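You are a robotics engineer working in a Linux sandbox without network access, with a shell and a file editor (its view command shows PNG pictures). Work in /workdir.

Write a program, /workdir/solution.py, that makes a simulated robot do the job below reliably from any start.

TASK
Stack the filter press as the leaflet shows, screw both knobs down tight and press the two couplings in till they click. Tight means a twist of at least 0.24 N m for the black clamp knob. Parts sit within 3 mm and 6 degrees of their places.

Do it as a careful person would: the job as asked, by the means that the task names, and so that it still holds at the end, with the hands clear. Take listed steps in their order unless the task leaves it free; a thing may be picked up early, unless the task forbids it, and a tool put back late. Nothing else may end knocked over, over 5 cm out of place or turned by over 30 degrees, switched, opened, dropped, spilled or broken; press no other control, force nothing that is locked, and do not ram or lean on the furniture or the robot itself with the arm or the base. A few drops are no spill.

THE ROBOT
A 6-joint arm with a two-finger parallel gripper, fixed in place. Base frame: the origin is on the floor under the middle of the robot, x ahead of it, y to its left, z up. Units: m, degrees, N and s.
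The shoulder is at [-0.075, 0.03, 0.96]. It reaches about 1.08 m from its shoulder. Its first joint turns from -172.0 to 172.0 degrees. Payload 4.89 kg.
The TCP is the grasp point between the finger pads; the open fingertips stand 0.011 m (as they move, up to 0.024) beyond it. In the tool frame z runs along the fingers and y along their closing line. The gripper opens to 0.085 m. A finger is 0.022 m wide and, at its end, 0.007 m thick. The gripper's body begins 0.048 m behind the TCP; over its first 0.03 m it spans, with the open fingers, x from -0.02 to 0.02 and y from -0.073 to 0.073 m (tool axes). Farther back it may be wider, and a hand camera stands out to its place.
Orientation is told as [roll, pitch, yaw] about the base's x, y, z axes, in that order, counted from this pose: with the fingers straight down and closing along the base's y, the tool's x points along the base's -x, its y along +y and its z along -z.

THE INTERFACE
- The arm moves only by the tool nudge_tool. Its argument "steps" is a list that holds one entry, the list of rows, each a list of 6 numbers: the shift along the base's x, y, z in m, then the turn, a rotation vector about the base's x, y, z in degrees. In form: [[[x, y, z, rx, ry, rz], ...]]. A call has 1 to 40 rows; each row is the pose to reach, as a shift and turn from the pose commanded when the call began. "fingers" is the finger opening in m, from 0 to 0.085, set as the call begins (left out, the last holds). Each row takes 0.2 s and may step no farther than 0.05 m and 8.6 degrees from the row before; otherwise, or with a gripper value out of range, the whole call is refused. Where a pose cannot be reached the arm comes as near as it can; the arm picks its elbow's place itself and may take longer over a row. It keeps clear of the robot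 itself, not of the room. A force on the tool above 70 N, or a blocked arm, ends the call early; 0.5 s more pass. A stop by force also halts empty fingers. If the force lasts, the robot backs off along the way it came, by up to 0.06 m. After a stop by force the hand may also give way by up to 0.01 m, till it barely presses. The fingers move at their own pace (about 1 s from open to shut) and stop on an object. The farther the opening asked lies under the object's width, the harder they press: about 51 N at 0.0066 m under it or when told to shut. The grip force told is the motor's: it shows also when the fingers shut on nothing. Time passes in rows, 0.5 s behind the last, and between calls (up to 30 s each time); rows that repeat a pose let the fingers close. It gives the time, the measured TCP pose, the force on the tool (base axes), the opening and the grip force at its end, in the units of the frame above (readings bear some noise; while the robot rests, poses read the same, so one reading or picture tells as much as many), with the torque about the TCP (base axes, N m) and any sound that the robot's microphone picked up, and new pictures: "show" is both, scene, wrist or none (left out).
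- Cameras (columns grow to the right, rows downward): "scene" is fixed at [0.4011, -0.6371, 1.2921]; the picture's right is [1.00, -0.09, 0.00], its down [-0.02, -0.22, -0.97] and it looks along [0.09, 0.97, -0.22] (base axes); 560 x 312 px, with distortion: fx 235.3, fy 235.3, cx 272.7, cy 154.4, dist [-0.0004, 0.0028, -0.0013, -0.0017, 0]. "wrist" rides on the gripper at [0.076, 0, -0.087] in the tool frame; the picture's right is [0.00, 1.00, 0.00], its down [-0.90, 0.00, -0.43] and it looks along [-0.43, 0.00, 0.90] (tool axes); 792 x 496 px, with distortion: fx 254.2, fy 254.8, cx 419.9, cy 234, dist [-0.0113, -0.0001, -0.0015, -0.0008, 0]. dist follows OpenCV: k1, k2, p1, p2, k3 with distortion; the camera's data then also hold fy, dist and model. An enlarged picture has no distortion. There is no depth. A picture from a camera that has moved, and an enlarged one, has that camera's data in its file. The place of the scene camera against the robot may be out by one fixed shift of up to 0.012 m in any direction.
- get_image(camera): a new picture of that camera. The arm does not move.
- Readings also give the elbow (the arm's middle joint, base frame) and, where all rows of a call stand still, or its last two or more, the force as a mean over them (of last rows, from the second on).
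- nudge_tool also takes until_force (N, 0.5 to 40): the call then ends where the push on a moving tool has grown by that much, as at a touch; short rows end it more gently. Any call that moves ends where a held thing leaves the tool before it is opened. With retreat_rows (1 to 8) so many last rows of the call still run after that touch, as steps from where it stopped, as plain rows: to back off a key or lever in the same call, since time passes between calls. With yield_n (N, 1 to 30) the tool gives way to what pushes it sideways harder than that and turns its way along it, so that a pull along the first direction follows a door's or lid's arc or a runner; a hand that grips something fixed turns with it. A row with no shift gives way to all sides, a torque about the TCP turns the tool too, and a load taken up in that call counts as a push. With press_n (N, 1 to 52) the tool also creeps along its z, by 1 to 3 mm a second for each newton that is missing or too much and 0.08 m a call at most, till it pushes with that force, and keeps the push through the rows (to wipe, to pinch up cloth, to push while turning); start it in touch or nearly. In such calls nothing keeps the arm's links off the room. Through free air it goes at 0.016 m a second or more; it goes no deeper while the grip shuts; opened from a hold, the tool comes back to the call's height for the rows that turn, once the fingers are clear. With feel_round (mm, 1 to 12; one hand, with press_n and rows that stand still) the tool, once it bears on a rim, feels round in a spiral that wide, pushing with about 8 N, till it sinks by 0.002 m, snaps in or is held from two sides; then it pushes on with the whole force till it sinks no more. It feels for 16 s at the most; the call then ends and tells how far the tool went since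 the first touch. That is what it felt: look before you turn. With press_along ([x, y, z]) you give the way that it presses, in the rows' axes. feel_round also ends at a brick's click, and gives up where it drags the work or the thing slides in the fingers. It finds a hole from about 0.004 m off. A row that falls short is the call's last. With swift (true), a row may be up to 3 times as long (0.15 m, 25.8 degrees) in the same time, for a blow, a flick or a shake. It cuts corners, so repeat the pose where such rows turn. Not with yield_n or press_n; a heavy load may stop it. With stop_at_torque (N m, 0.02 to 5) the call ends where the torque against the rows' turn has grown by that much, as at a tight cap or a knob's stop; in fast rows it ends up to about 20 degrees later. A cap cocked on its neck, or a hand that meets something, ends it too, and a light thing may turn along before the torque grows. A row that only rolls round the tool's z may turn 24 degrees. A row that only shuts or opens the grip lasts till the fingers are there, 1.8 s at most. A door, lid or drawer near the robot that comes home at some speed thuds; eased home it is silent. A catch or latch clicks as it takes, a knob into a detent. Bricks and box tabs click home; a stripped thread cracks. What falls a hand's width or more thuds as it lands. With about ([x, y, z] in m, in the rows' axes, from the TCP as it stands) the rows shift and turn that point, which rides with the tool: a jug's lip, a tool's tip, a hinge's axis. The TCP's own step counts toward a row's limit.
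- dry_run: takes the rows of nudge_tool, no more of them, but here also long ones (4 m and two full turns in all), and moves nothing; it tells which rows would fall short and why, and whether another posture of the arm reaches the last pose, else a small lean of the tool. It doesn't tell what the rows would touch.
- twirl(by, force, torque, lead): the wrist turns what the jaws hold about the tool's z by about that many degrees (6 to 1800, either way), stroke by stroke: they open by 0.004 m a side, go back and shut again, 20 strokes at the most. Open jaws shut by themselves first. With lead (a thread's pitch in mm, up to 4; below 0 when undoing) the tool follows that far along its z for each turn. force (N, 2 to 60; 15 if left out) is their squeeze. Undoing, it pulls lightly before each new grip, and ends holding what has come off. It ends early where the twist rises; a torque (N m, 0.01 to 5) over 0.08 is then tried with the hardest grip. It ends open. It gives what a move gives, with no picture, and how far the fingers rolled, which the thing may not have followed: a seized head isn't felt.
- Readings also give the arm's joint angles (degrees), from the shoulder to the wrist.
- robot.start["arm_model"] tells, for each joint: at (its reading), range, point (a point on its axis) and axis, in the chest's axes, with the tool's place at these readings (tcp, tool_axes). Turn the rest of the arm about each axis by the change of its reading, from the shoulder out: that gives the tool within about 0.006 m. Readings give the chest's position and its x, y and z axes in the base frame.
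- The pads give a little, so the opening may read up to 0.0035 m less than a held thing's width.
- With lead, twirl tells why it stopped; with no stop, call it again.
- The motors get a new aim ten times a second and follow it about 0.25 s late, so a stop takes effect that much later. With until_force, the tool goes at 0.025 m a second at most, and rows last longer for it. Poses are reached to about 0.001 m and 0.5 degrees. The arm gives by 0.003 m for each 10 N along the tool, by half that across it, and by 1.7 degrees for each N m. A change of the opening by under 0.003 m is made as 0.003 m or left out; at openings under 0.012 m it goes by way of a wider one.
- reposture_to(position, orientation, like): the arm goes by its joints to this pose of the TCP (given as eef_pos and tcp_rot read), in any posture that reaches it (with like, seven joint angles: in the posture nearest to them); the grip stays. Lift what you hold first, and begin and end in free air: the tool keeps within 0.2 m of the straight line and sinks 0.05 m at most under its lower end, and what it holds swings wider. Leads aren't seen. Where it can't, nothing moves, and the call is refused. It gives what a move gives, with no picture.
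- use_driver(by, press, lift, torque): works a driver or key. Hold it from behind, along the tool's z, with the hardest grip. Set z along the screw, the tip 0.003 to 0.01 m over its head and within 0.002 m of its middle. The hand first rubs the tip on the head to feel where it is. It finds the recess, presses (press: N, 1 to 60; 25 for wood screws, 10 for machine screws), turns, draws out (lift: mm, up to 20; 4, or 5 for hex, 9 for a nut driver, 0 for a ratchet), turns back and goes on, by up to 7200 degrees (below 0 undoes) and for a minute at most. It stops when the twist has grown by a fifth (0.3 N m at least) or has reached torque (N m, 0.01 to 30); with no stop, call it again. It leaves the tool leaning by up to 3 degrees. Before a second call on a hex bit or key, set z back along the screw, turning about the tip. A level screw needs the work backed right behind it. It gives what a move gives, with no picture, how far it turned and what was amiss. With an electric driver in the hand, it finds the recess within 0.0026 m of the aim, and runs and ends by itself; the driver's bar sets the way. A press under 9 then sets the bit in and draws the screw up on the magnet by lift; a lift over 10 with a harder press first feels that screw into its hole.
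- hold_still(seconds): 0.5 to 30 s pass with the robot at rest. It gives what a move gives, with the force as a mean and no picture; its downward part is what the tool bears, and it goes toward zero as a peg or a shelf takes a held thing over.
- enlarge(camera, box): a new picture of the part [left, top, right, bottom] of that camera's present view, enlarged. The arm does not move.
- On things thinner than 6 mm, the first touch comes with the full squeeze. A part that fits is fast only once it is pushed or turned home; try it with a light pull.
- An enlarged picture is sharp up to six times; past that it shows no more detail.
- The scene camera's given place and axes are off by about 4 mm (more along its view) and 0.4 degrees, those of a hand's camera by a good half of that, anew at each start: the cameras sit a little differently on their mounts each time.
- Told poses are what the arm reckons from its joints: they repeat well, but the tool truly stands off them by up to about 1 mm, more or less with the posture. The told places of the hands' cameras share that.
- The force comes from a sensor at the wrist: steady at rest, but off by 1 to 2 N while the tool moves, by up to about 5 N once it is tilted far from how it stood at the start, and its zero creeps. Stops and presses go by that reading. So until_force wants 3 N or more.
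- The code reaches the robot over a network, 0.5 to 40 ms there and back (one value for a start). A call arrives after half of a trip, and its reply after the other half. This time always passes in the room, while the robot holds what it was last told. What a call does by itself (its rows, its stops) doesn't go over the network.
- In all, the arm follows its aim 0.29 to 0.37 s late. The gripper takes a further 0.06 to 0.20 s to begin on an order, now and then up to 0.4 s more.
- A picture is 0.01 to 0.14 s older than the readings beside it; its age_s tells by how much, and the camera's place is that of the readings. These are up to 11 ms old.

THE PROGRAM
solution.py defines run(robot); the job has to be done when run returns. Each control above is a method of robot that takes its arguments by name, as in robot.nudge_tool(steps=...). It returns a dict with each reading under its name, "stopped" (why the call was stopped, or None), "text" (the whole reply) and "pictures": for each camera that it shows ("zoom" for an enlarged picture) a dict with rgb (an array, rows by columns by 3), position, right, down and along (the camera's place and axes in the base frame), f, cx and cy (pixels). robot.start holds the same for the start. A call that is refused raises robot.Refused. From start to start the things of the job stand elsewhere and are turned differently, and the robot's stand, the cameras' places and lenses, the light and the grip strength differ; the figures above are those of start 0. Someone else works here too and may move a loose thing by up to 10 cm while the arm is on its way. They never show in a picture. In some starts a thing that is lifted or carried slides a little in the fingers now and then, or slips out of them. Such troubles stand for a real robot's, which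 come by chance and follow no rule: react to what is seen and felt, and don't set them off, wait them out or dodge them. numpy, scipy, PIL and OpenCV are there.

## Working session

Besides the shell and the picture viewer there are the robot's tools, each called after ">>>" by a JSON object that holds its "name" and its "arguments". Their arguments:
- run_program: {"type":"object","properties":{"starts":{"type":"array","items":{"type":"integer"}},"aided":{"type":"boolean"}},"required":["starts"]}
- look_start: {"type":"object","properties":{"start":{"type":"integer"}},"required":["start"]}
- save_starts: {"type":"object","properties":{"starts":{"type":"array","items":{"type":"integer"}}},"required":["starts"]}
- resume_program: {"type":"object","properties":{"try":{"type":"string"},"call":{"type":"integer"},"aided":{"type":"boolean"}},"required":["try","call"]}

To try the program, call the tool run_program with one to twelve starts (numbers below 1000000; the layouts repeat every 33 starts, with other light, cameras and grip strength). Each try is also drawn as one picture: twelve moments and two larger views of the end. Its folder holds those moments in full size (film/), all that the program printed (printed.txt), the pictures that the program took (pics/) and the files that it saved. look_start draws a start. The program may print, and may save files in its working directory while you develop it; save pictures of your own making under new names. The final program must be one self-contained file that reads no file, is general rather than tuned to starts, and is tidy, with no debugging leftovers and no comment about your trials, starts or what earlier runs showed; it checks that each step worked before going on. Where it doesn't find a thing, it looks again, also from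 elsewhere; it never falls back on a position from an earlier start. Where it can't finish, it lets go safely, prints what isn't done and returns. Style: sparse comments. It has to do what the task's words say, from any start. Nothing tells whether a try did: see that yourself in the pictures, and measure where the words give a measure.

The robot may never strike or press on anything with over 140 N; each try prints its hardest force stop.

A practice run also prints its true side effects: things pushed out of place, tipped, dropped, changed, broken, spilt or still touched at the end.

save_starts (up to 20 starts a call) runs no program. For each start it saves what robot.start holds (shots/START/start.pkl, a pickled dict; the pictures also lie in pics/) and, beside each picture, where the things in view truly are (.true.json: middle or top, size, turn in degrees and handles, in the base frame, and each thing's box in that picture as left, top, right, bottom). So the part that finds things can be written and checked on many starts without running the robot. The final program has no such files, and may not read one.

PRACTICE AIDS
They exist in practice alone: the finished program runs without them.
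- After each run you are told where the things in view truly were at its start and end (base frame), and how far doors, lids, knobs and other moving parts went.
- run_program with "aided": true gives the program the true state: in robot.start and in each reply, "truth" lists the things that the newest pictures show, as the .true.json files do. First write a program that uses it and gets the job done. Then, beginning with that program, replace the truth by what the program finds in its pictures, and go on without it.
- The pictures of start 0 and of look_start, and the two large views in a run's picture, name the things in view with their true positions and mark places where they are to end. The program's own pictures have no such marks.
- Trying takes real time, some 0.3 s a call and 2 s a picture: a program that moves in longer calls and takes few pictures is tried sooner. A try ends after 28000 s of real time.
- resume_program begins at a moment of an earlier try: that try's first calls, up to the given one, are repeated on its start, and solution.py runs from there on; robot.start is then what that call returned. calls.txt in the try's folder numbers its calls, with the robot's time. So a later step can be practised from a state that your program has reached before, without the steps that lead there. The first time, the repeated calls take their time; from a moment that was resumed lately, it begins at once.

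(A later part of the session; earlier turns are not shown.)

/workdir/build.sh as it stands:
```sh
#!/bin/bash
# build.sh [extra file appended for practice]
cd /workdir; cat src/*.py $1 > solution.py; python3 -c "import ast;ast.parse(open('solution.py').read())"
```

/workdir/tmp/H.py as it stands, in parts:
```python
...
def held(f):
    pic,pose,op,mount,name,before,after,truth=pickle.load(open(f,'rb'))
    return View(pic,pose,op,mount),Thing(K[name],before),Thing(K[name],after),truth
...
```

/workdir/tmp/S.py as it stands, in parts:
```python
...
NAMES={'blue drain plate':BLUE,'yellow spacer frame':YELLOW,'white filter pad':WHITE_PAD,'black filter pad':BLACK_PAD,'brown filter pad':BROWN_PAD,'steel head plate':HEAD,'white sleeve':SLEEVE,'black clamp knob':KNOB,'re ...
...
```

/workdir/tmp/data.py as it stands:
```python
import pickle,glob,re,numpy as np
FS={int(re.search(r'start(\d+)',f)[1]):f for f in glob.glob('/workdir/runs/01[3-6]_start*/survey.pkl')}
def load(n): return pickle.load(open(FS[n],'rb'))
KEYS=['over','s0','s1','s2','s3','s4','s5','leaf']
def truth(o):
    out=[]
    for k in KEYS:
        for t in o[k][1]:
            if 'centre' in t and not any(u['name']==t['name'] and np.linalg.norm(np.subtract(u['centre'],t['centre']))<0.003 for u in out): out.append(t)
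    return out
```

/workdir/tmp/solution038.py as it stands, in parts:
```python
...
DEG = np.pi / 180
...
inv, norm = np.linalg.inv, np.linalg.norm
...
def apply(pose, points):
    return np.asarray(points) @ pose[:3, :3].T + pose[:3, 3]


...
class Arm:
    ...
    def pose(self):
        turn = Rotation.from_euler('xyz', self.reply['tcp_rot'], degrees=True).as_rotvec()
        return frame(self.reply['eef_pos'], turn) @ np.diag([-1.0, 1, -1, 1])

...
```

```bash
cd /workdir/tmp && cat > t69.py <<'EOF'
import pickle,numpy as np,collections
np.set_printoptions(precision=1,suppress=True,linewidth=170)
o=pickle.load(open('hh0.pkl','rb'))+pickle.load(open('hh1.pkl','rb'))
by=collections.defaultdict(list)
for r in o: by[r[1].split()[-1]].append(r)
for k,rs in by.items():
    q=np.array([r[2] for r in rs]); print(k,len(rs),'q p5 %.2f p25 %.2f med %.2f'%tuple(np.percentile(q,[5,25,50])))
    for r in rs:
        if r[3]>r[2] and r[4]>1.0: print('   ',r[0],'old q%.2f new q%.2f d%.1f err %.1f -> %.1f'%r[2:7],r[7],r[8])
EOF
python3 t69.py
```

```text
sleeve 198 q p5 0.57 p25 0.63 med 0.70
    037_start10/held0403.pkl old q0.63 new q0.76 d1.1 err 1.6 -> 0.7 [0.  0.  0.7] [ 0.   0.1 -0.2]
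    035_start21/held0474.pkl old q0.64 new q0.79 d1.0 err 1.3 -> 0.4 [0.  0.  0.4] [-0.  -0.1 -0.4]
    040_start39/held0541.pkl old q0.60 new q0.67 d1.7 err -1.0 -> -1.0 [-0.  -0.6 -0.1] [ 0.  -0.3 -1.4]
knob 223 q p5 0.69 p25 0.75 med 0.79
    035_start18/held0673.pkl old q0.63 new q0.82 d1.1 err 0.8 -> 1.6 [-0.6  1.1  0.8] [-0.5  1.2 -0. ]
coupling 253 q p5 0.63 p25 0.67 med 0.71
    035_start16/held1042.pkl old q0.69 new q0.81 d2.2 err 0.6 -> 2.1 [ 0.8  0.5 -0.9] [-0.9  0.5  0.7]
    035_start18/held0884.pkl old q0.72 new q0.73 d1.3 err 1.9 -> 0.9 [ 1.3  0.4 -0.8] [0.4 0.4 0.1]
    035_start21/held0602.pkl old q0.67 new q0.74 d1.7 err 0.3 -> 1.8 [ 0.5 -0.4  0. ] [-0.7 -0.4  1.3]
    037_start0/held0776.pkl old q0.69 new q0.72 d1.1 err 0.5 -> 1.1 [ 1.  0. -1.] [ 0.2 -0.  -0.2]
    037_start1/held0794.pkl old q0.66 new q0.74 d2.1 err 1.4 -> 1.3 [ 0.6 -0.1 -0.5] [-0.9 -0.1  1. ]
    037_start13/held0950.pkl old q0.62 new q0.64 d1.3 err 0.7 -> 0.9 [ 0.3 -0.  -0.3] [-0.6 -0.   0.6]
    037_start14/held0772.pkl old q0.69 new q0.73 d2.2 err 0.6 -> 1.6 [ 0.6  0.4 -0.8] [-1.   0.4  0.7]
    037_start14/held0789.pkl old q0.65 new q0.67 d1.7 err 0.9 -> 2.7 [-0.7  0.   0.7] [-2.  0.  2.]
    037_start26/held0597.pkl old q0.73 new q0.73 d1.7 err 1.0 -> 2.5 [-0.3 -0.7 -0.2] [-1.4 -0.8  1.2]
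    037_start26/held0614.pkl old q0.72 new q0.76 d1.8 err 0.8 -> 1.4 [ 0.2  0.3 -0.2] [-1.1  0.2  1.1]
    037_start29/held0625.pkl old q0.70 new q0.84 d2.3 err 1.2 -> 2.9 [-0.6  1.4  1.3] [-2.3  1.5  3. ]
    037_start4/held0684.pkl old q0.74 new q0.77 d1.4 err 1.3 -> 1.2 [ 0.2 -0.  -0.2] [-0.8  0.   0.8]
    037_start6/held0998.pkl old q0.66 new q0.67 d1.1 err 0.4 -> 1.0 [-0.2 -0.   0.2] [-1. -0.  1.]
    040_start34/held0510.pkl old q0.69 new q0.79 d2.0 err -1.0 -> -1.0 [ 0.3 -0.  -0.3] [-1.2 -0.   1.1]
    040_start42/held0628.pkl old q0.65 new q0.78 d2.0 err -1.0 -> -1.0 [-0.2 -0.   0.2] [-1.6  0.   1.6]
    040_start46/held0750.pkl old q0.67 new q0.78 d2.0 err -1.0 -> -1.0 [ 0.8 -0.1 -0.5] [-0.6 -0.1  0.9]
    040_start46/held0766.pkl old q0.43 new q0.73 d17.8 err -1.0 -> -1.0 [ 1.7  0.1 -2.6] [-7.6 -0.6 12.5]
    040_start46/held0856.pkl old q0.69 new q0.71 d2.4 err -1.0 -> -1.0 [ 1.  0. -1.] [-0.8  0.   0.8]
    040_start47/held0654.pkl old q0.72 new q0.83 d1.1 err -1.0 -> -1.0 [-0.4  0.7  0.3] [-1.2  0.7  1.2]
    040_start47/held0670.pkl old q0.67 new q0.69 d1.8 err -1.0 -> -1.0 [ 1.4  0.  -1.4] [ 0.   0.1 -0.1]
    040_start53/held0621.pkl old q0.72 new q0.81 d2.3 err -1.0 -> -1.0 [ 0.8 -0.4 -0.5] [-0.8 -0.4  1. ]
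    040_start55/held0605.pkl old q0.73 new q0.75 d2.2 err -1.0 -> -1.0 [ 0.3  0.4 -0.4] [-1.3  0.4  1.3]
    035_start16/held1127.pkl old q0.58 new q0.67 d4.5 err 1.1 -> 5.2 [-0.3  0.   0.2] [-3.3 -0.2  3.7]
    035_start18/held0807.pkl old q0.65 new q0.83 d3.0 err 2.3 -> 1.3 [ 0.4  0.1 -0.4] [-1.8  0.   1.7]
    035_start18/held0830.pkl old q0.67 new q0.81 d2.7 err 2.0 -> 1.4 [ 0.4  0.  -0.4] [-1.6  0.   1.6]
    035_start18/held0950.pkl old q0.66 new q0.75 d1.8 err 2.9 -> 1.4 [ 0.1  0.  -0.1] [-1.2  0.   1.2]
    035_start21/held0661.pkl old q0.71 new q0.82 d1.6 err 0.7 -> 2.1 [ 0.1 -0.  -0.1] [-1.1 -0.   1. ]
    037_start0/held0666.pkl old q0.69 new q0.75 d2.2 err 1.1 -> 1.2 [ 0.8  0.  -0.8] [-0.7  0.   0.8]
    037_start0/held0684.pkl old q0.58 new q0.61 d4.2 err 2.4 -> 4.1 [ 0.9  0.2 -1.3] [2.9 0.3 2.4]
    037_start0/held0790.pkl old q0.67 new q0.69 d2.4 err 1.4 -> 1.7 [ 0.6  0.2 -0.7] [-1.1  0.   1. ]
    037_start1/held0748.pkl old q0.67 new q0.75 d2.0 err 0.6 -> 1.9 [ 0.5 -0.5 -0.6] [-0.9 -0.5  0.8]
    037_start13/held0875.pkl old q0.69 new q0.71 d1.8 err 1.4 -> 1.7 [ 0.6 -0.4 -0.7] [-0.6 -0.4  0.5]
    037_start14/held0776.pkl old q0.70 new q0.74 d1.6 err 0.6 -> 1.7 [-0.2 -0.   0.1] [-1.3 -0.1  1.2]
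    037_start20/held0890.pkl old q0.69 new q0.74 d1.2 err 0.5 -> 1.6 [ 0.5  0.4 -0.4] [-0.4  0.4  0.4]
    037_start20/held0911.pkl old q0.66 new q0.80 d5.6 err 4.1 -> 1.6 [ 2.3  0.  -2.2] [-1.6 -0.1  1.6]
    037_start26/held0661.pkl old q0.67 new q0.71 d1.8 err 0.8 -> 1.3 [-0.1  0.2  0. ] [-1.4  0.2  1.3]
    037_start26/held0744.pkl old q0.72 new q0.79 d1.0 err 1.3 -> 2.2 [-0.1  0.2 -0. ] [-0.8  0.1  0.7]
    037_start27/held0609.pkl old q0.74 new q0.78 d2.2 err 1.1 -> 1.7 [ 0.9 -0.2 -0.7] [-0.7 -0.2  0.8]
    037_start27/held0686.pkl old q0.72 new q0.77 d2.1 err 0.5 -> 1.7 [ 0.8 -0.3 -0.8] [-0.7 -0.3  0.7]
    037_start27/held0704.pkl old q0.62 new q0.66 d1.4 err 1.0 -> 0.9 [ 0.2  0.1 -0.2] [-0.8  0.1  0.8]
    037_start29/held0654.pkl old q0.63 new q0.65 d1.3 err 0.5 -> 1.5 [ 1.1 -0.  -1. ] [ 0.2 -0.  -0.1]
    037_start29/held0700.pkl old q0.69 new q0.79 d2.4 err 1.4 -> 3.0 [ 1.2  0.5 -1.2] [-0.5  0.6  0.4]
    037_start4/held0680.pkl old q0.73 new q0.80 d1.6 err 1.1 -> 1.0 [ 0.4 -0.1 -0.3] [-0.8 -0.1  0.8]
    040_start34/held0603.pkl old q0.64 new q0.72 d1.3 err -1.0 -> -1.0 [-0.3 -0.1  0.3] [-1.2  0.   1.2]
    040_start37/held0589.pkl old q0.68 new q0.74 d1.5 err -1.0 -> -1.0 [-0.3  0.1  0.4] [-1.4 -0.1  1.5]
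    040_start39/held0648.pkl old q0.72 new q0.78 d1.9 err -1.0 -> -1.0 [ 0.6 -0.8 -0.4] [-0.7 -0.7  1. ]
    040_start42/held0640.pkl old q0.61 new q0.66 d1.2 err -1.0 -> -1.0 [-0. -0.  0.] [-0.8  0.   0.9]
    040_start43/held0495.pkl old q0.65 new q0.66 d3.2 err -1.0 -> -1.0 [-0.1  0.1 -0.1] [-2.1 -0.   2.6]
    040_start46/held0754.pkl old q0.44 new q0.74 d14.6 err -1.0 -> -1.0 [  9.6   0.6 -10.8] [2.  0.1 1.6]
    040_start46/held0795.pkl old q0.30 new q0.74 d16.9 err -1.0 -> -1.0 [-1.1 -0.   2.1] [-9.4 -0.7 16.8]
    040_start54/held0568.pkl old q0.69 new q0.78 d1.5 err -1.0 -> -1.0 [ 0.  -0.2  0.1] [-1.1 -0.2  1.2]
    040_start54/held0584.pkl old q0.64 new q0.68 d2.8 err -1.0 -> -1.0 [-0.4 -0.1  0.6] [-2.3 -0.1  2.5]
    040_start55/held0507.pkl old q0.71 new q0.79 d1.6 err -1.0 -> -1.0 [ 0.1  0.4 -0.5] [-1.   0.4  0.7]
plate 12 q p5 0.85 p25 0.86 med 0.89
frame 8 q p5 0.83 p25 0.88 med 0.90
pad 8 q p5 0.87 p25 0.89 med 0.90
```

```bash
cd /workdir/tmp && cat > t70.py <<'EOF'
from Y import *
import S
np.set_printoptions(precision=1,suppress=True,linewidth=170)
for run in sorted(glob.glob('/workdir/runs/037_start*')):
    prev=None
    for f in sorted(glob.glob(run+'/held*.pkl')):
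        v,a,b,T=held(f)
        if a.kind.form!='coupling': continue
        u=[u for u in T if NAMES.get(u['name']) is a.kind and 'centre' in u]
        if not u: continue
        t=apply(inv(v.tool),np.array(u[0]['centre']))*1e3
        first=prev is None or not np.allclose(prev,a.pose)
        prev=b.pose
        print('PICK' if first else '    ',f[14:],a.kind.name[:3],'axis',b.pose[:3,2].round(1),'lean %3.0f'%(np.arccos(-v.tool[2,2])/DEG),'true',t,'prior-true',a.middle*1e3-t if first else '','fit-true',b.middle*1e3-t)
EOF
export OMP_NUM_THREADS=1; python3 t70.py
```

```text
PICK 037_start0/held0666.pkl gre axis [-0.7  0.  -0.7] lean  45 true [-4.9  0.  21.4] prior-true [-0.2 -0.1 -0.1] fit-true [ 0.6  0.1 -0.9]
     037_start0/held0671.pkl gre axis [-0.7  0.  -0.7] lean  45 true [-5.3 -0.2 21. ] prior-true  fit-true [ 0.8  0.3 -0.4]
     037_start0/held0684.pkl gre axis [-0.7  0.  -0.7] lean  46 true [-5.  -0.7 21.1] prior-true  fit-true [ 1.3  0.9 -1.6]
PICK 037_start0/held0723.pkl red axis [-0.7 -0.  -0.7] lean  45 true [-4.1 -0.3 21.2] prior-true [-0.6  0.3  0.2] fit-true [ 0.5  0.4 -0.5]
PICK 037_start0/held0752.pkl red axis [ 0.  1. -0.] lean   0 true [-0.  -0.4 14.4] prior-true [-0.1 -0.3  0.9] fit-true [ 0.9  0.4 -0.3]
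     037_start0/held0756.pkl red axis [ 0.  1. -0.] lean   2 true [ 1.2  0.3 15.1] prior-true  fit-true [-0.5 -0.4 -0.7]
PICK 037_start0/held0771.pkl red axis [-0.7 -0.  -0.7] lean  45 true [-5.2  0.1 21.1] prior-true [-0.3 -0.5  0.2] fit-true [-1.2 -0.   0.5]
     037_start0/held0776.pkl red axis [-0.7 -0.  -0.7] lean  46 true [-5.6 -0.3 20.6] prior-true  fit-true [0.  0.4 0.1]
     037_start0/held0790.pkl red axis [-0.7 -0.  -0.7] lean  47 true [-5.3 -0.6 21.2] prior-true  fit-true [ 0.2  0.8 -1. ]
PICK 037_start1/held0748.pkl gre axis [-0.7 -0.  -0.7] lean  45 true [-4.3 -0.5 21.2] prior-true [-0.4  1.1  0.3] fit-true [ 0.1  0.6 -0.3]
PICK 037_start1/held0777.pkl gre axis [-1.  0.  0.] lean   0 true [ 2.7 -0.3 17.8] prior-true [-0.6 -0.1  0.4] fit-true [-0.4  0.3 -0.3]
     037_start1/held0780.pkl gre axis [-1.  0.  0.] lean   0 true [ 3.3  0.3 18. ] prior-true  fit-true [-0.9 -0.3 -0.6]
PICK 037_start1/held0794.pkl gre axis [-0.7  0.  -0.7] lean  45 true [-4.4  0.3 22.2] prior-true [-0.4 -0.2 -0.9] fit-true [ 0.3 -0.2 -1.4]
     037_start1/held0798.pkl gre axis [-0.7  0.  -0.7] lean  45 true [-3.7 -0.1 21.4] prior-true  fit-true [-0.4  0.  -0.4]
     037_start1/held0812.pkl gre axis [-0.7  0.  -0.7] lean  46 true [-4.3  0.1 20.9] prior-true  fit-true [ 0.5 -0.  -0.5]
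PICK 037_start1/held0848.pkl red axis [-1.   0.   0.1] lean   4 true [ 2.7  0.4 18.4] prior-true [-0.7 -1.1  0.8] fit-true [-0.5 -0.4 -0.1]
     037_start1/held0852.pkl red axis [-1.  -0.   0.1] lean   4 true [ 2.3  0.  18.5] prior-true  fit-true [-0.1 -0.  -0.2]
PICK 037_start1/held0866.pkl red axis [-0.7  0.  -0.7] lean  45 true [-4.3  0.3 20.5] prior-true [-1.  -0.3  0.3] fit-true [-1.5 -0.3  1.1]
PICK 037_start1/held0895.pkl red axis [-1.  -0.   0.1] lean   8 true [ 2.4 -0.1 18.7] prior-true [-1.  -0.   0.4] fit-true [-0.5  0.1 -0.1]
     037_start1/held0899.pkl red axis [-1.  -0.   0.1] lean   8 true [ 1.9  0.4 18.6] prior-true  fit-true [ 0.2 -0.4 -0.3]
PICK 037_start1/held0913.pkl red axis [-0.7  0.  -0.7] lean  45 true [-4.8  0.4 20.9] prior-true [-0.4  0.   0.3] fit-true [-1.  -0.4  1.1]
     037_start1/held0918.pkl red axis [-0.7  0.  -0.7] lean  45 true [-2.6  0.3 23.1] prior-true  fit-true [-0.8 -0.4 -0.5]
     037_start1/held0933.pkl red axis [-0.7 -0.  -0.7] lean  46 true [-2.9 -0.1 22.9] prior-true  fit-true [-0.2  0.2 -0.7]
PICK 037_start13/held0812.pkl gre axis [-1.  0. -0.] lean   0 true [ 2.   0.  16.9] prior-true [ 0.  -0.1  1.2] fit-true [-0.1 -0.1  0.5]
     037_start13/held0815.pkl gre axis [-1. -0. -0.] lean   0 true [ 2.1 -0.4 17.6] prior-true  fit-true [-0.3  0.4 -0.2]
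PICK 037_start13/held0829.pkl gre axis [-0.7  0.  -0.7] lean  45 true [-4.4 -0.3 21.6] prior-true [-0.7  0.  -0.1] fit-true [-1.3  0.3  0.6]
PICK 037_start13/held0858.pkl gre axis [-1.  0. -0.] lean   0 true [ 2.4  0.4 17.2] prior-true [-0.8 -0.5  0.8] fit-true [-0.3 -0.4 -0.4]
     037_start13/held0861.pkl gre axis [-1.  0.  0.] lean   0 true [ 2.3  0.1 17. ] prior-true  fit-true [-0.3 -0.1 -0.1]
PICK 037_start13/held0875.pkl gre axis [-0.7  0.  -0.7] lean  45 true [-4.3 -0.4 22.1] prior-true [-1.   0.7 -0.6] fit-true [-0.4  0.3 -1.3]
     037_start13/held0879.pkl gre axis [-0.7  0.  -0.7] lean  45 true [-5.2 -0.3 21.9] prior-true  fit-true [ 0.5  0.2 -1.1]
     037_start13/held0894.pkl gre axis [-0.7 -0.  -0.7] lean  46 true [-5.1 -0.1 21. ] prior-true  fit-true [ 1.4  0.2 -1.7]
PICK 037_start13/held0932.pkl red axis [-0.7 -0.  -0.7] lean  45 true [-5.2 -0.3 21.5] prior-true [-0.3  0.1 -0.2] fit-true [ 0.5  0.2 -1.1]
     037_start13/held0936.pkl red axis [-0.7 -0.  -0.7] lean  45 true [-5.2 -0.  20.9] prior-true  fit-true [ 0.1 -0.1 -0.1]
     037_start13/held0950.pkl red axis [-0.7 -0.  -0.7] lean  46 true [-5.  -0.5 21.2] prior-true  fit-true [-0.   0.4 -0.4]
PICK 037_start14/held0669.pkl gre axis [-0.7  0.  -0.7] lean  45 true [-4.9 -0.6 20.4] prior-true [-0.4  0.4  0.4] fit-true [-1.2  0.7  1.3]
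PICK 037_start14/held0698.pkl gre axis [-1. -0. -0.] lean   0 true [ 2.1 -0.8 18.1] prior-true [-0.7  0.4  0.8] fit-true [0.1 0.9 0.2]
     037_start14/held0701.pkl gre axis [-1.  0. -0.] lean   0 true [ 2.7 -0.3 17.6] prior-true  fit-true [-0.5  0.4  0.7]
PICK 037_start14/held0715.pkl gre axis [-0.7  0.  -0.7] lean  45 true [-3.8  0.3 21.2] prior-true [-0.8 -0.1  0.1] fit-true [-1.2 -0.2  0.5]
     037_start14/held0719.pkl gre axis [-0.7  0.  -0.7] lean  45 true [-4.8  0.4 22.4] prior-true  fit-true [-0.  -0.3  0. ]
     037_start14/held0734.pkl gre axis [-0.7  0.  -0.7] lean  46 true [-4.3  0.  22.4] prior-true  fit-true [ 0.5  0.1 -1.3]
PICK 037_start14/held0772.pkl red axis [-0.7 -0.  -0.7] lean  45 true [-5.4  0.3 20.9] prior-true [-0.1 -0.5  0.3] fit-true [ 0.4 -0.1 -0.4]
     037_start14/held0776.pkl red axis [-0.7 -0.  -0.7] lean  45 true [-5.  -0.5 20.9] prior-true  fit-true [-0.2  0.6 -0.3]
     037_start14/held0789.pkl red axis [-0.7  0.  -0.7] lean  45 true [-5.2  0.2 20.9] prior-true  fit-true [-0.6 -0.   0.3]
PICK 037_start20/held0827.pkl gre axis [-1.  0. -0.] lean   0 true [ 2.4 -0.2 17.6] prior-true [-0.6  0.1  0.5] fit-true [-0.2  0.1 -0.7]
     037_start20/held0830.pkl gre axis [-1.  0. -0.] lean   0 true [ 2.  -0.5 17.3] prior-true  fit-true [ 0.1  0.4 -0.4]
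PICK 037_start20/held0844.pkl gre axis [-0.7 -0.  -0.7] lean  45 true [-4.8  0.1 20.7] prior-true [ 0.1 -0.6  0.5] fit-true [ 0.1 -0.1  0.4]
PICK 037_start20/held0873.pkl gre axis [-1.  0. -0.] lean   0 true [ 1.9  0.3 18.6] prior-true [-0.8 -0.7  0.2] fit-true [-0.1 -0.3 -0.9]
     037_start20/held0876.pkl gre axis [-1.  0. -0.] lean   0 true [ 1.6 -0.3 18.5] prior-true  fit-true [ 0.4  0.2 -0.9]
PICK 037_start20/held0890.pkl gre axis [-0.7  0.  -0.7] lean  45 true [-3.6 -0.4 20.7] prior-true [-0.7 -0.   0.6] fit-true [ 0.3  0.4 -0.4]
     037_start20/held0894.pkl gre axis [-0.7  0.  -0.7] lean  45 true [-3.8 -0.3 20.9] prior-true  fit-true [ 0.7  0.2 -0.6]
     037_start20/held0911.pkl gre axis [-0.7  0.  -0.7] lean  47 true [-3.5  0.3 20.9] prior-true  fit-true [-1.2 -0.4  0.9]
     037_start20/held0919.pkl gre axis [-0.7  0.  -0.7] lean  45 true [-3.5  0.5 21.1] prior-true  fit-true [-1.2 -0.5  0.7]
     037_start20/held0933.pkl gre axis [-0.7  0.  -0.7] lean  46 true [-3.2 -0.1 21. ] prior-true  fit-true [-1.8  0.1  1.1]
PICK 037_start20/held0969.pkl red axis [-0.7  0.  -0.7] lean  45 true [-4.5 -0.5 21.1] prior-true [-0.4  0.5  0.3] fit-true [ 0.2  0.5 -0.4]
     037_start20/held0973.pkl red axis [-0.7  0.  -0.7] lean  45 true [-4.2 -0.3 21.4] prior-true  fit-true [-0.4  0.2 -0.3]
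     037_start20/held0985.pkl red axis [-0.7  0.  -0.7] lean  46 true [-4.2  0.1 21.1] prior-true  fit-true [-0.7 -0.2  0.2]
PICK 037_start26/held0597.pkl gre axis [-1.  0. -0.] lean   0 true [ 2.6 -0.3 17.9] prior-true [-0.6  1.   0.1] fit-true [-0.5  0.2 -0.2]
     037_start26/held0600.pkl gre axis [-1.  0. -0.] lean   0 true [ 1.5  0.4 17.5] prior-true  fit-true [ 0.6 -0.5  0.3]
PICK 037_start26/held0614.pkl gre axis [-0.7  0.  -0.7] lean  45 true [-5.3  0.3 20.6] prior-true [ 0.5 -0.6  0.2] fit-true [ 0.6 -0.4  0.1]
PICK 037_start26/held0643.pkl gre axis [-0.7 -0.  -0.7] lean  45 true [-4.   0.7 20.7] prior-true [-0.4 -0.9  0.3] fit-true [-1.2 -0.8  1. ]
     037_start26/held0647.pkl gre axis [-0.7 -0.  -0.7] lean  45 true [-4.9 -0.7 20.6] prior-true  fit-true [ 0.9  0.6 -0. ]
     037_start26/held0661.pkl gre axis [-0.7 -0.  -0.7] lean  46 true [-4.9 -0.  20.8] prior-true  fit-true [-0.4 -0.1  1. ]
PICK 037_start26/held0698.pkl red axis [-1.  0. -0.] lean   0 true [ 1.8 -0.1 18. ] prior-true [ 0.4  0.2 -0.1] fit-true [ 0.6  0.  -0.4]
     037_start26/held0701.pkl red axis [-1.  0. -0.] lean   0 true [ 1.8  0.1 17. ] prior-true  fit-true [ 0.5 -0.2  0.7]
PICK 037_start26/held0715.pkl red axis [-0.7 -0.  -0.7] lean  45 true [-5.5  0.3 20.8] prior-true [-0.1 -0.2  0.1] fit-true [-1.1 -0.4  1.1]
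PICK 037_start26/held0744.pkl red axis [-0.7  0.  -0.7] lean  45 true [-4.5 -0.1 20.9] prior-true [-1.1 -0.2  0.5] fit-true [-0.7 -0.  -0.1]
     037_start26/held0748.pkl red axis [-0.7  0.  -0.7] lean  45 true [-6.1 -0.4 21. ] prior-true  fit-true [ 1.   0.3 -0.3]
     037_start26/held0763.pkl red axis [-0.7  0.  -0.7] lean  46 true [-5.4  0.2 21.4] prior-true  fit-true [ 0.2 -0.3 -0.7]
PICK 037_start27/held0609.pkl gre axis [-0.7 -0.  -0.7] lean  45 true [-4.6  0.4 21.5] prior-true [-0.7 -0.4 -0.2] fit-true [ 0.2 -0.6 -0.9]
PICK 037_start27/held0638.pkl gre axis [-0.7 -0.  -0.7] lean  45 true [-4.  -0.3 22. ] prior-true [-1.   0.9 -0.1] fit-true [ 0.1  0.  -0.9]
PICK 037_start27/held0667.pkl gre axis [0.8 0.  0.7] lean  42 true [-0.2  0.5 25. ] prior-true [-0.8 -0.4  0.4] fit-true [ 0.2 -0.5 -0.9]
     037_start27/held0671.pkl gre axis [0.8 0.  0.7] lean  41 true [-0.6  0.2 24.1] prior-true  fit-true [ 0.7 -0.3 -0.1]
PICK 037_start27/held0686.pkl gre axis [-0.7  0.  -0.7] lean  45 true [-4.7 -0.2 21.5] prior-true [-0.5  0.3  0.4] fit-true [ 0.3 -0.1 -0.5]
     037_start27/held0690.pkl gre axis [-0.7 -0.  -0.7] lean  45 true [-5.  -0.6 22.1] prior-true  fit-true [ 0.4  0.4 -0.9]
     037_start27/held0704.pkl gre axis [-0.7  0.  -0.7] lean  46 true [-4.7 -0.7 21.9] prior-true  fit-true [ 0.   0.3 -0.6]
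PICK 037_start27/held0742.pkl red axis [-0.7  0.  -0.7] lean  45 true [-5.3 -0.8 21.7] prior-true [-0.4  0.8 -0.3] fit-true [-0.9  0.6  0.3]
PICK 037_start27/held0772.pkl red axis [-0.7 -0.  -0.7] lean  45 true [-4.1 -0.6 21.1] prior-true [-0.8  0.5  0.7] fit-true [-1.3  0.4  0.7]
     037_start27/held0776.pkl red axis [-0.7 -0.  -0.7] lean  45 true [-4.3 -0.4 21.5] prior-true  fit-true [-0.3  0.2 -0.5]
     037_start27/held0790.pkl red axis [-0.7 -0.  -0.7] lean  46 true [-4.  -0.6 20.7] prior-true  fit-true [-0.5  0.2  0.1]
PICK 037_start29/held0587.pkl gre axis [-0.7  0.  -0.7] lean  45 true [-4.8  0.  19.1] prior-true [-0.  -0.1  1.9] fit-true [-1.   0.6  3.1]
PICK 037_start29/held0625.pkl gre axis [-0.7 -0.  -0.7] lean  46 true [-6.4  0.3 21.4] prior-true [ 1.1 -0.8 -0.4] fit-true [0.6 0.4 0.9]
     037_start29/held0629.pkl gre axis [-0.7 -0.  -0.7] lean  44 true [-6.7  0.4 22.4] prior-true  fit-true [0.7 0.3 0. ]
     037_start29/held0646.pkl gre axis [-0.7 -0.  -0.7] lean  47 true [-6.4  1.2 22.8] prior-true  fit-true [-0.9 -0.4  0.8]
     037_start29/held0654.pkl gre axis [-0.7 -0.  -0.7] lean  45 true [-5.8  0.9 22.8] prior-true  fit-true [-0.4 -0.2 -0.3]
     037_start29/held0668.pkl gre axis [-0.7 -0.  -0.7] lean  46 true [-6.4  1.1 23.5] prior-true  fit-true [ 0.5 -0.4 -1.3]
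PICK 037_start29/held0700.pkl red axis [-0.7  0.  -0.7] lean  45 true [-3.3 -0.5 20.7] prior-true [-1.9  0.4  0.8] fit-true [-0.6  1.2 -0.5]
PICK 037_start29/held0729.pkl red axis [ 0. -1.  0.] lean   0 true [ 1.   0.3 14.6] prior-true [-1.1  0.6  1.5] fit-true [ 1.4  0.3 -1.1]
     037_start29/held0732.pkl red axis [ 0. -1.  0.] lean  12 true [ 0.8  0.1 14.5] prior-true  fit-true [ 1.6  0.4 -0.9]
PICK 037_start29/held0775.pkl red axis [-0.7  0.  -0.7] lean  45 true [-4.7  0.6 20.3] prior-true [-0.7 -0.9  0.7] fit-true [ 0.4  0.1 -0.5]
     037_start29/held0779.pkl red axis [-0.7  0.  -0.7] lean  45 true [-4.8  0.7 20.4] prior-true  fit-true [ 0.4 -0.  -0.5]
     037_start29/held0792.pkl red axis [-0.7  0.  -0.7] lean  46 true [-4.6  1.1 20.3] prior-true  fit-true [ 0.4 -0.3 -0.5]
PICK 037_start4/held0663.pkl gre axis [-1.   0.  -0.3] lean  15 true [ 2.2  0.4 21.3] prior-true [-0.6 -0.7 -0.7] fit-true [-1.2 -0.3  0.4]
     037_start4/held0666.pkl gre axis [-1.   0.  -0.2] lean  15 true [ 2.1  0.6 20.7] prior-true  fit-true [-1.1 -0.5  0.9]
PICK 037_start4/held0680.pkl gre axis [-0.7 -0.  -0.7] lean  45 true [-5.2  0.1 21.7] prior-true [-0.2  0.1 -0.8] fit-true [ 0.1 -0.  -1.1]
     037_start4/held0684.pkl gre axis [-0.7 -0.  -0.7] lean  45 true [-5.2  1.  21.1] prior-true  fit-true [ 0.5 -1.  -0.8]
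     037_start4/held0698.pkl gre axis [-0.7 -0.  -0.7] lean  46 true [-4.6  0.3 20.7] prior-true  fit-true [ 0.  -0.3 -0.4]
PICK 037_start4/held0732.pkl red axis [-1.  0. -0.] lean   0 true [ 2.6  0.4 18.4] prior-true [-0.9 -0.1 -0.1] fit-true [-0.4 -0.3 -0.8]
     037_start4/held0735.pkl red axis [-1.  0. -0.] lean   0 true [ 2.2  0.8 18. ] prior-true  fit-true [ 0.  -0.8 -0.5]
PICK 037_start4/held0749.pkl red axis [-0.7 -0.  -0.7] lean  45 true [-4.9  0.2 21.1] prior-true [ 0.2 -0.4 -0.5] fit-true [-0.6 -0.2  0.2]
     037_start4/held0753.pkl red axis [-0.7 -0.  -0.7] lean  45 true [-3.5  0.5 21.7] prior-true  fit-true [-1.1 -0.4 -1.1]
     037_start4/held0768.pkl red axis [-0.7  0.  -0.7] lean  46 true [-4.2  0.8 21.3] prior-true  fit-true [-0.2 -0.7 -1.1]
PICK 037_start6/held0797.pkl gre axis [-0.7 -0.  -0.7] lean  45 true [-4.4 -0.6 21.5] prior-true [-0.7  0.4 -0.1] fit-true [-0.   0.7 -0.8]
PICK 037_start6/held0826.pkl gre axis [ 1. -0. -0.] lean   0 true [ 0.2 -0.  16.9] prior-true [0.1 0.4 0.9] fit-true [0.1 0.2 1.1]
     037_start6/held0829.pkl gre axis [ 1. -0. -0.] lean   0 true [ 0.9 -0.1 17.1] prior-true  fit-true [-0.6  0.3  0.7]
PICK 037_start6/held0844.pkl gre axis [-0.7  0.  -0.7] lean  45 true [-5.5  0.1 21. ] prior-true [ 0.2 -0.3  0.4] fit-true [ 0.8 -0.  -0.3]
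PICK 037_start6/held0872.pkl gre axis [-0.7  0.  -0.7] lean  45 true [-4.3 -0.1 21.3] prior-true [-0.8 -0.   0.1] fit-true [-0.5  0.3 -0. ]
     037_start6/held0876.pkl gre axis [-0.7 -0.  -0.7] lean  45 true [-4.4 -0.5 21.1] prior-true  fit-true [-0.7  0.7  0.6]
     037_start6/held0891.pkl gre axis [-0.7 -0.  -0.7] lean  47 true [-4.3 -0.1 21.3] prior-true  fit-true [-1.2  0.3  0.8]
PICK 037_start6/held0930.pkl red axis [-0.7  0.  -0.7] lean  45 true [-4.  -0.3 20.9] prior-true [-0.8  0.5 -0. ] fit-true [-1.3  0.4  0.7]
PICK 037_start6/held0960.pkl red axis [1. 0. 0.] lean   0 true [ 0.5 -0.7 17.1] prior-true [-0.3  0.8  0.9] fit-true [0.1 0.9 0.8]
     037_start6/held0963.pkl red axis [1. 0. 0.] lean   0 true [ 1.  -0.4 17.4] prior-true  fit-true [-0.4  0.6  0.5]
PICK 037_start6/held0978.pkl red axis [-0.7 -0.  -0.7] lean  45 true [-4.5  0.  20.9] prior-true [-0.6 -0.2 -0.1] fit-true [-1.   0.1  0.6]
     037_start6/held0983.pkl red axis [-0.7 -0.  -0.7] lean  45 true [-4.7 -0.2 21. ] prior-true  fit-true [ 0.3  0.4 -0.5]
     037_start6/held0998.pkl red axis [-0.7 -0.  -0.7] lean  46 true [-5.  -0.1 20.6] prior-true  fit-true [-0.2  0.2  0.6]
```

```bash
cd /workdir && ./build.sh && cp solution.py tmp/solution042.py && rm -rf tmp/src042 && cp -r src tmp/src042
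```

```text
(no output)
```

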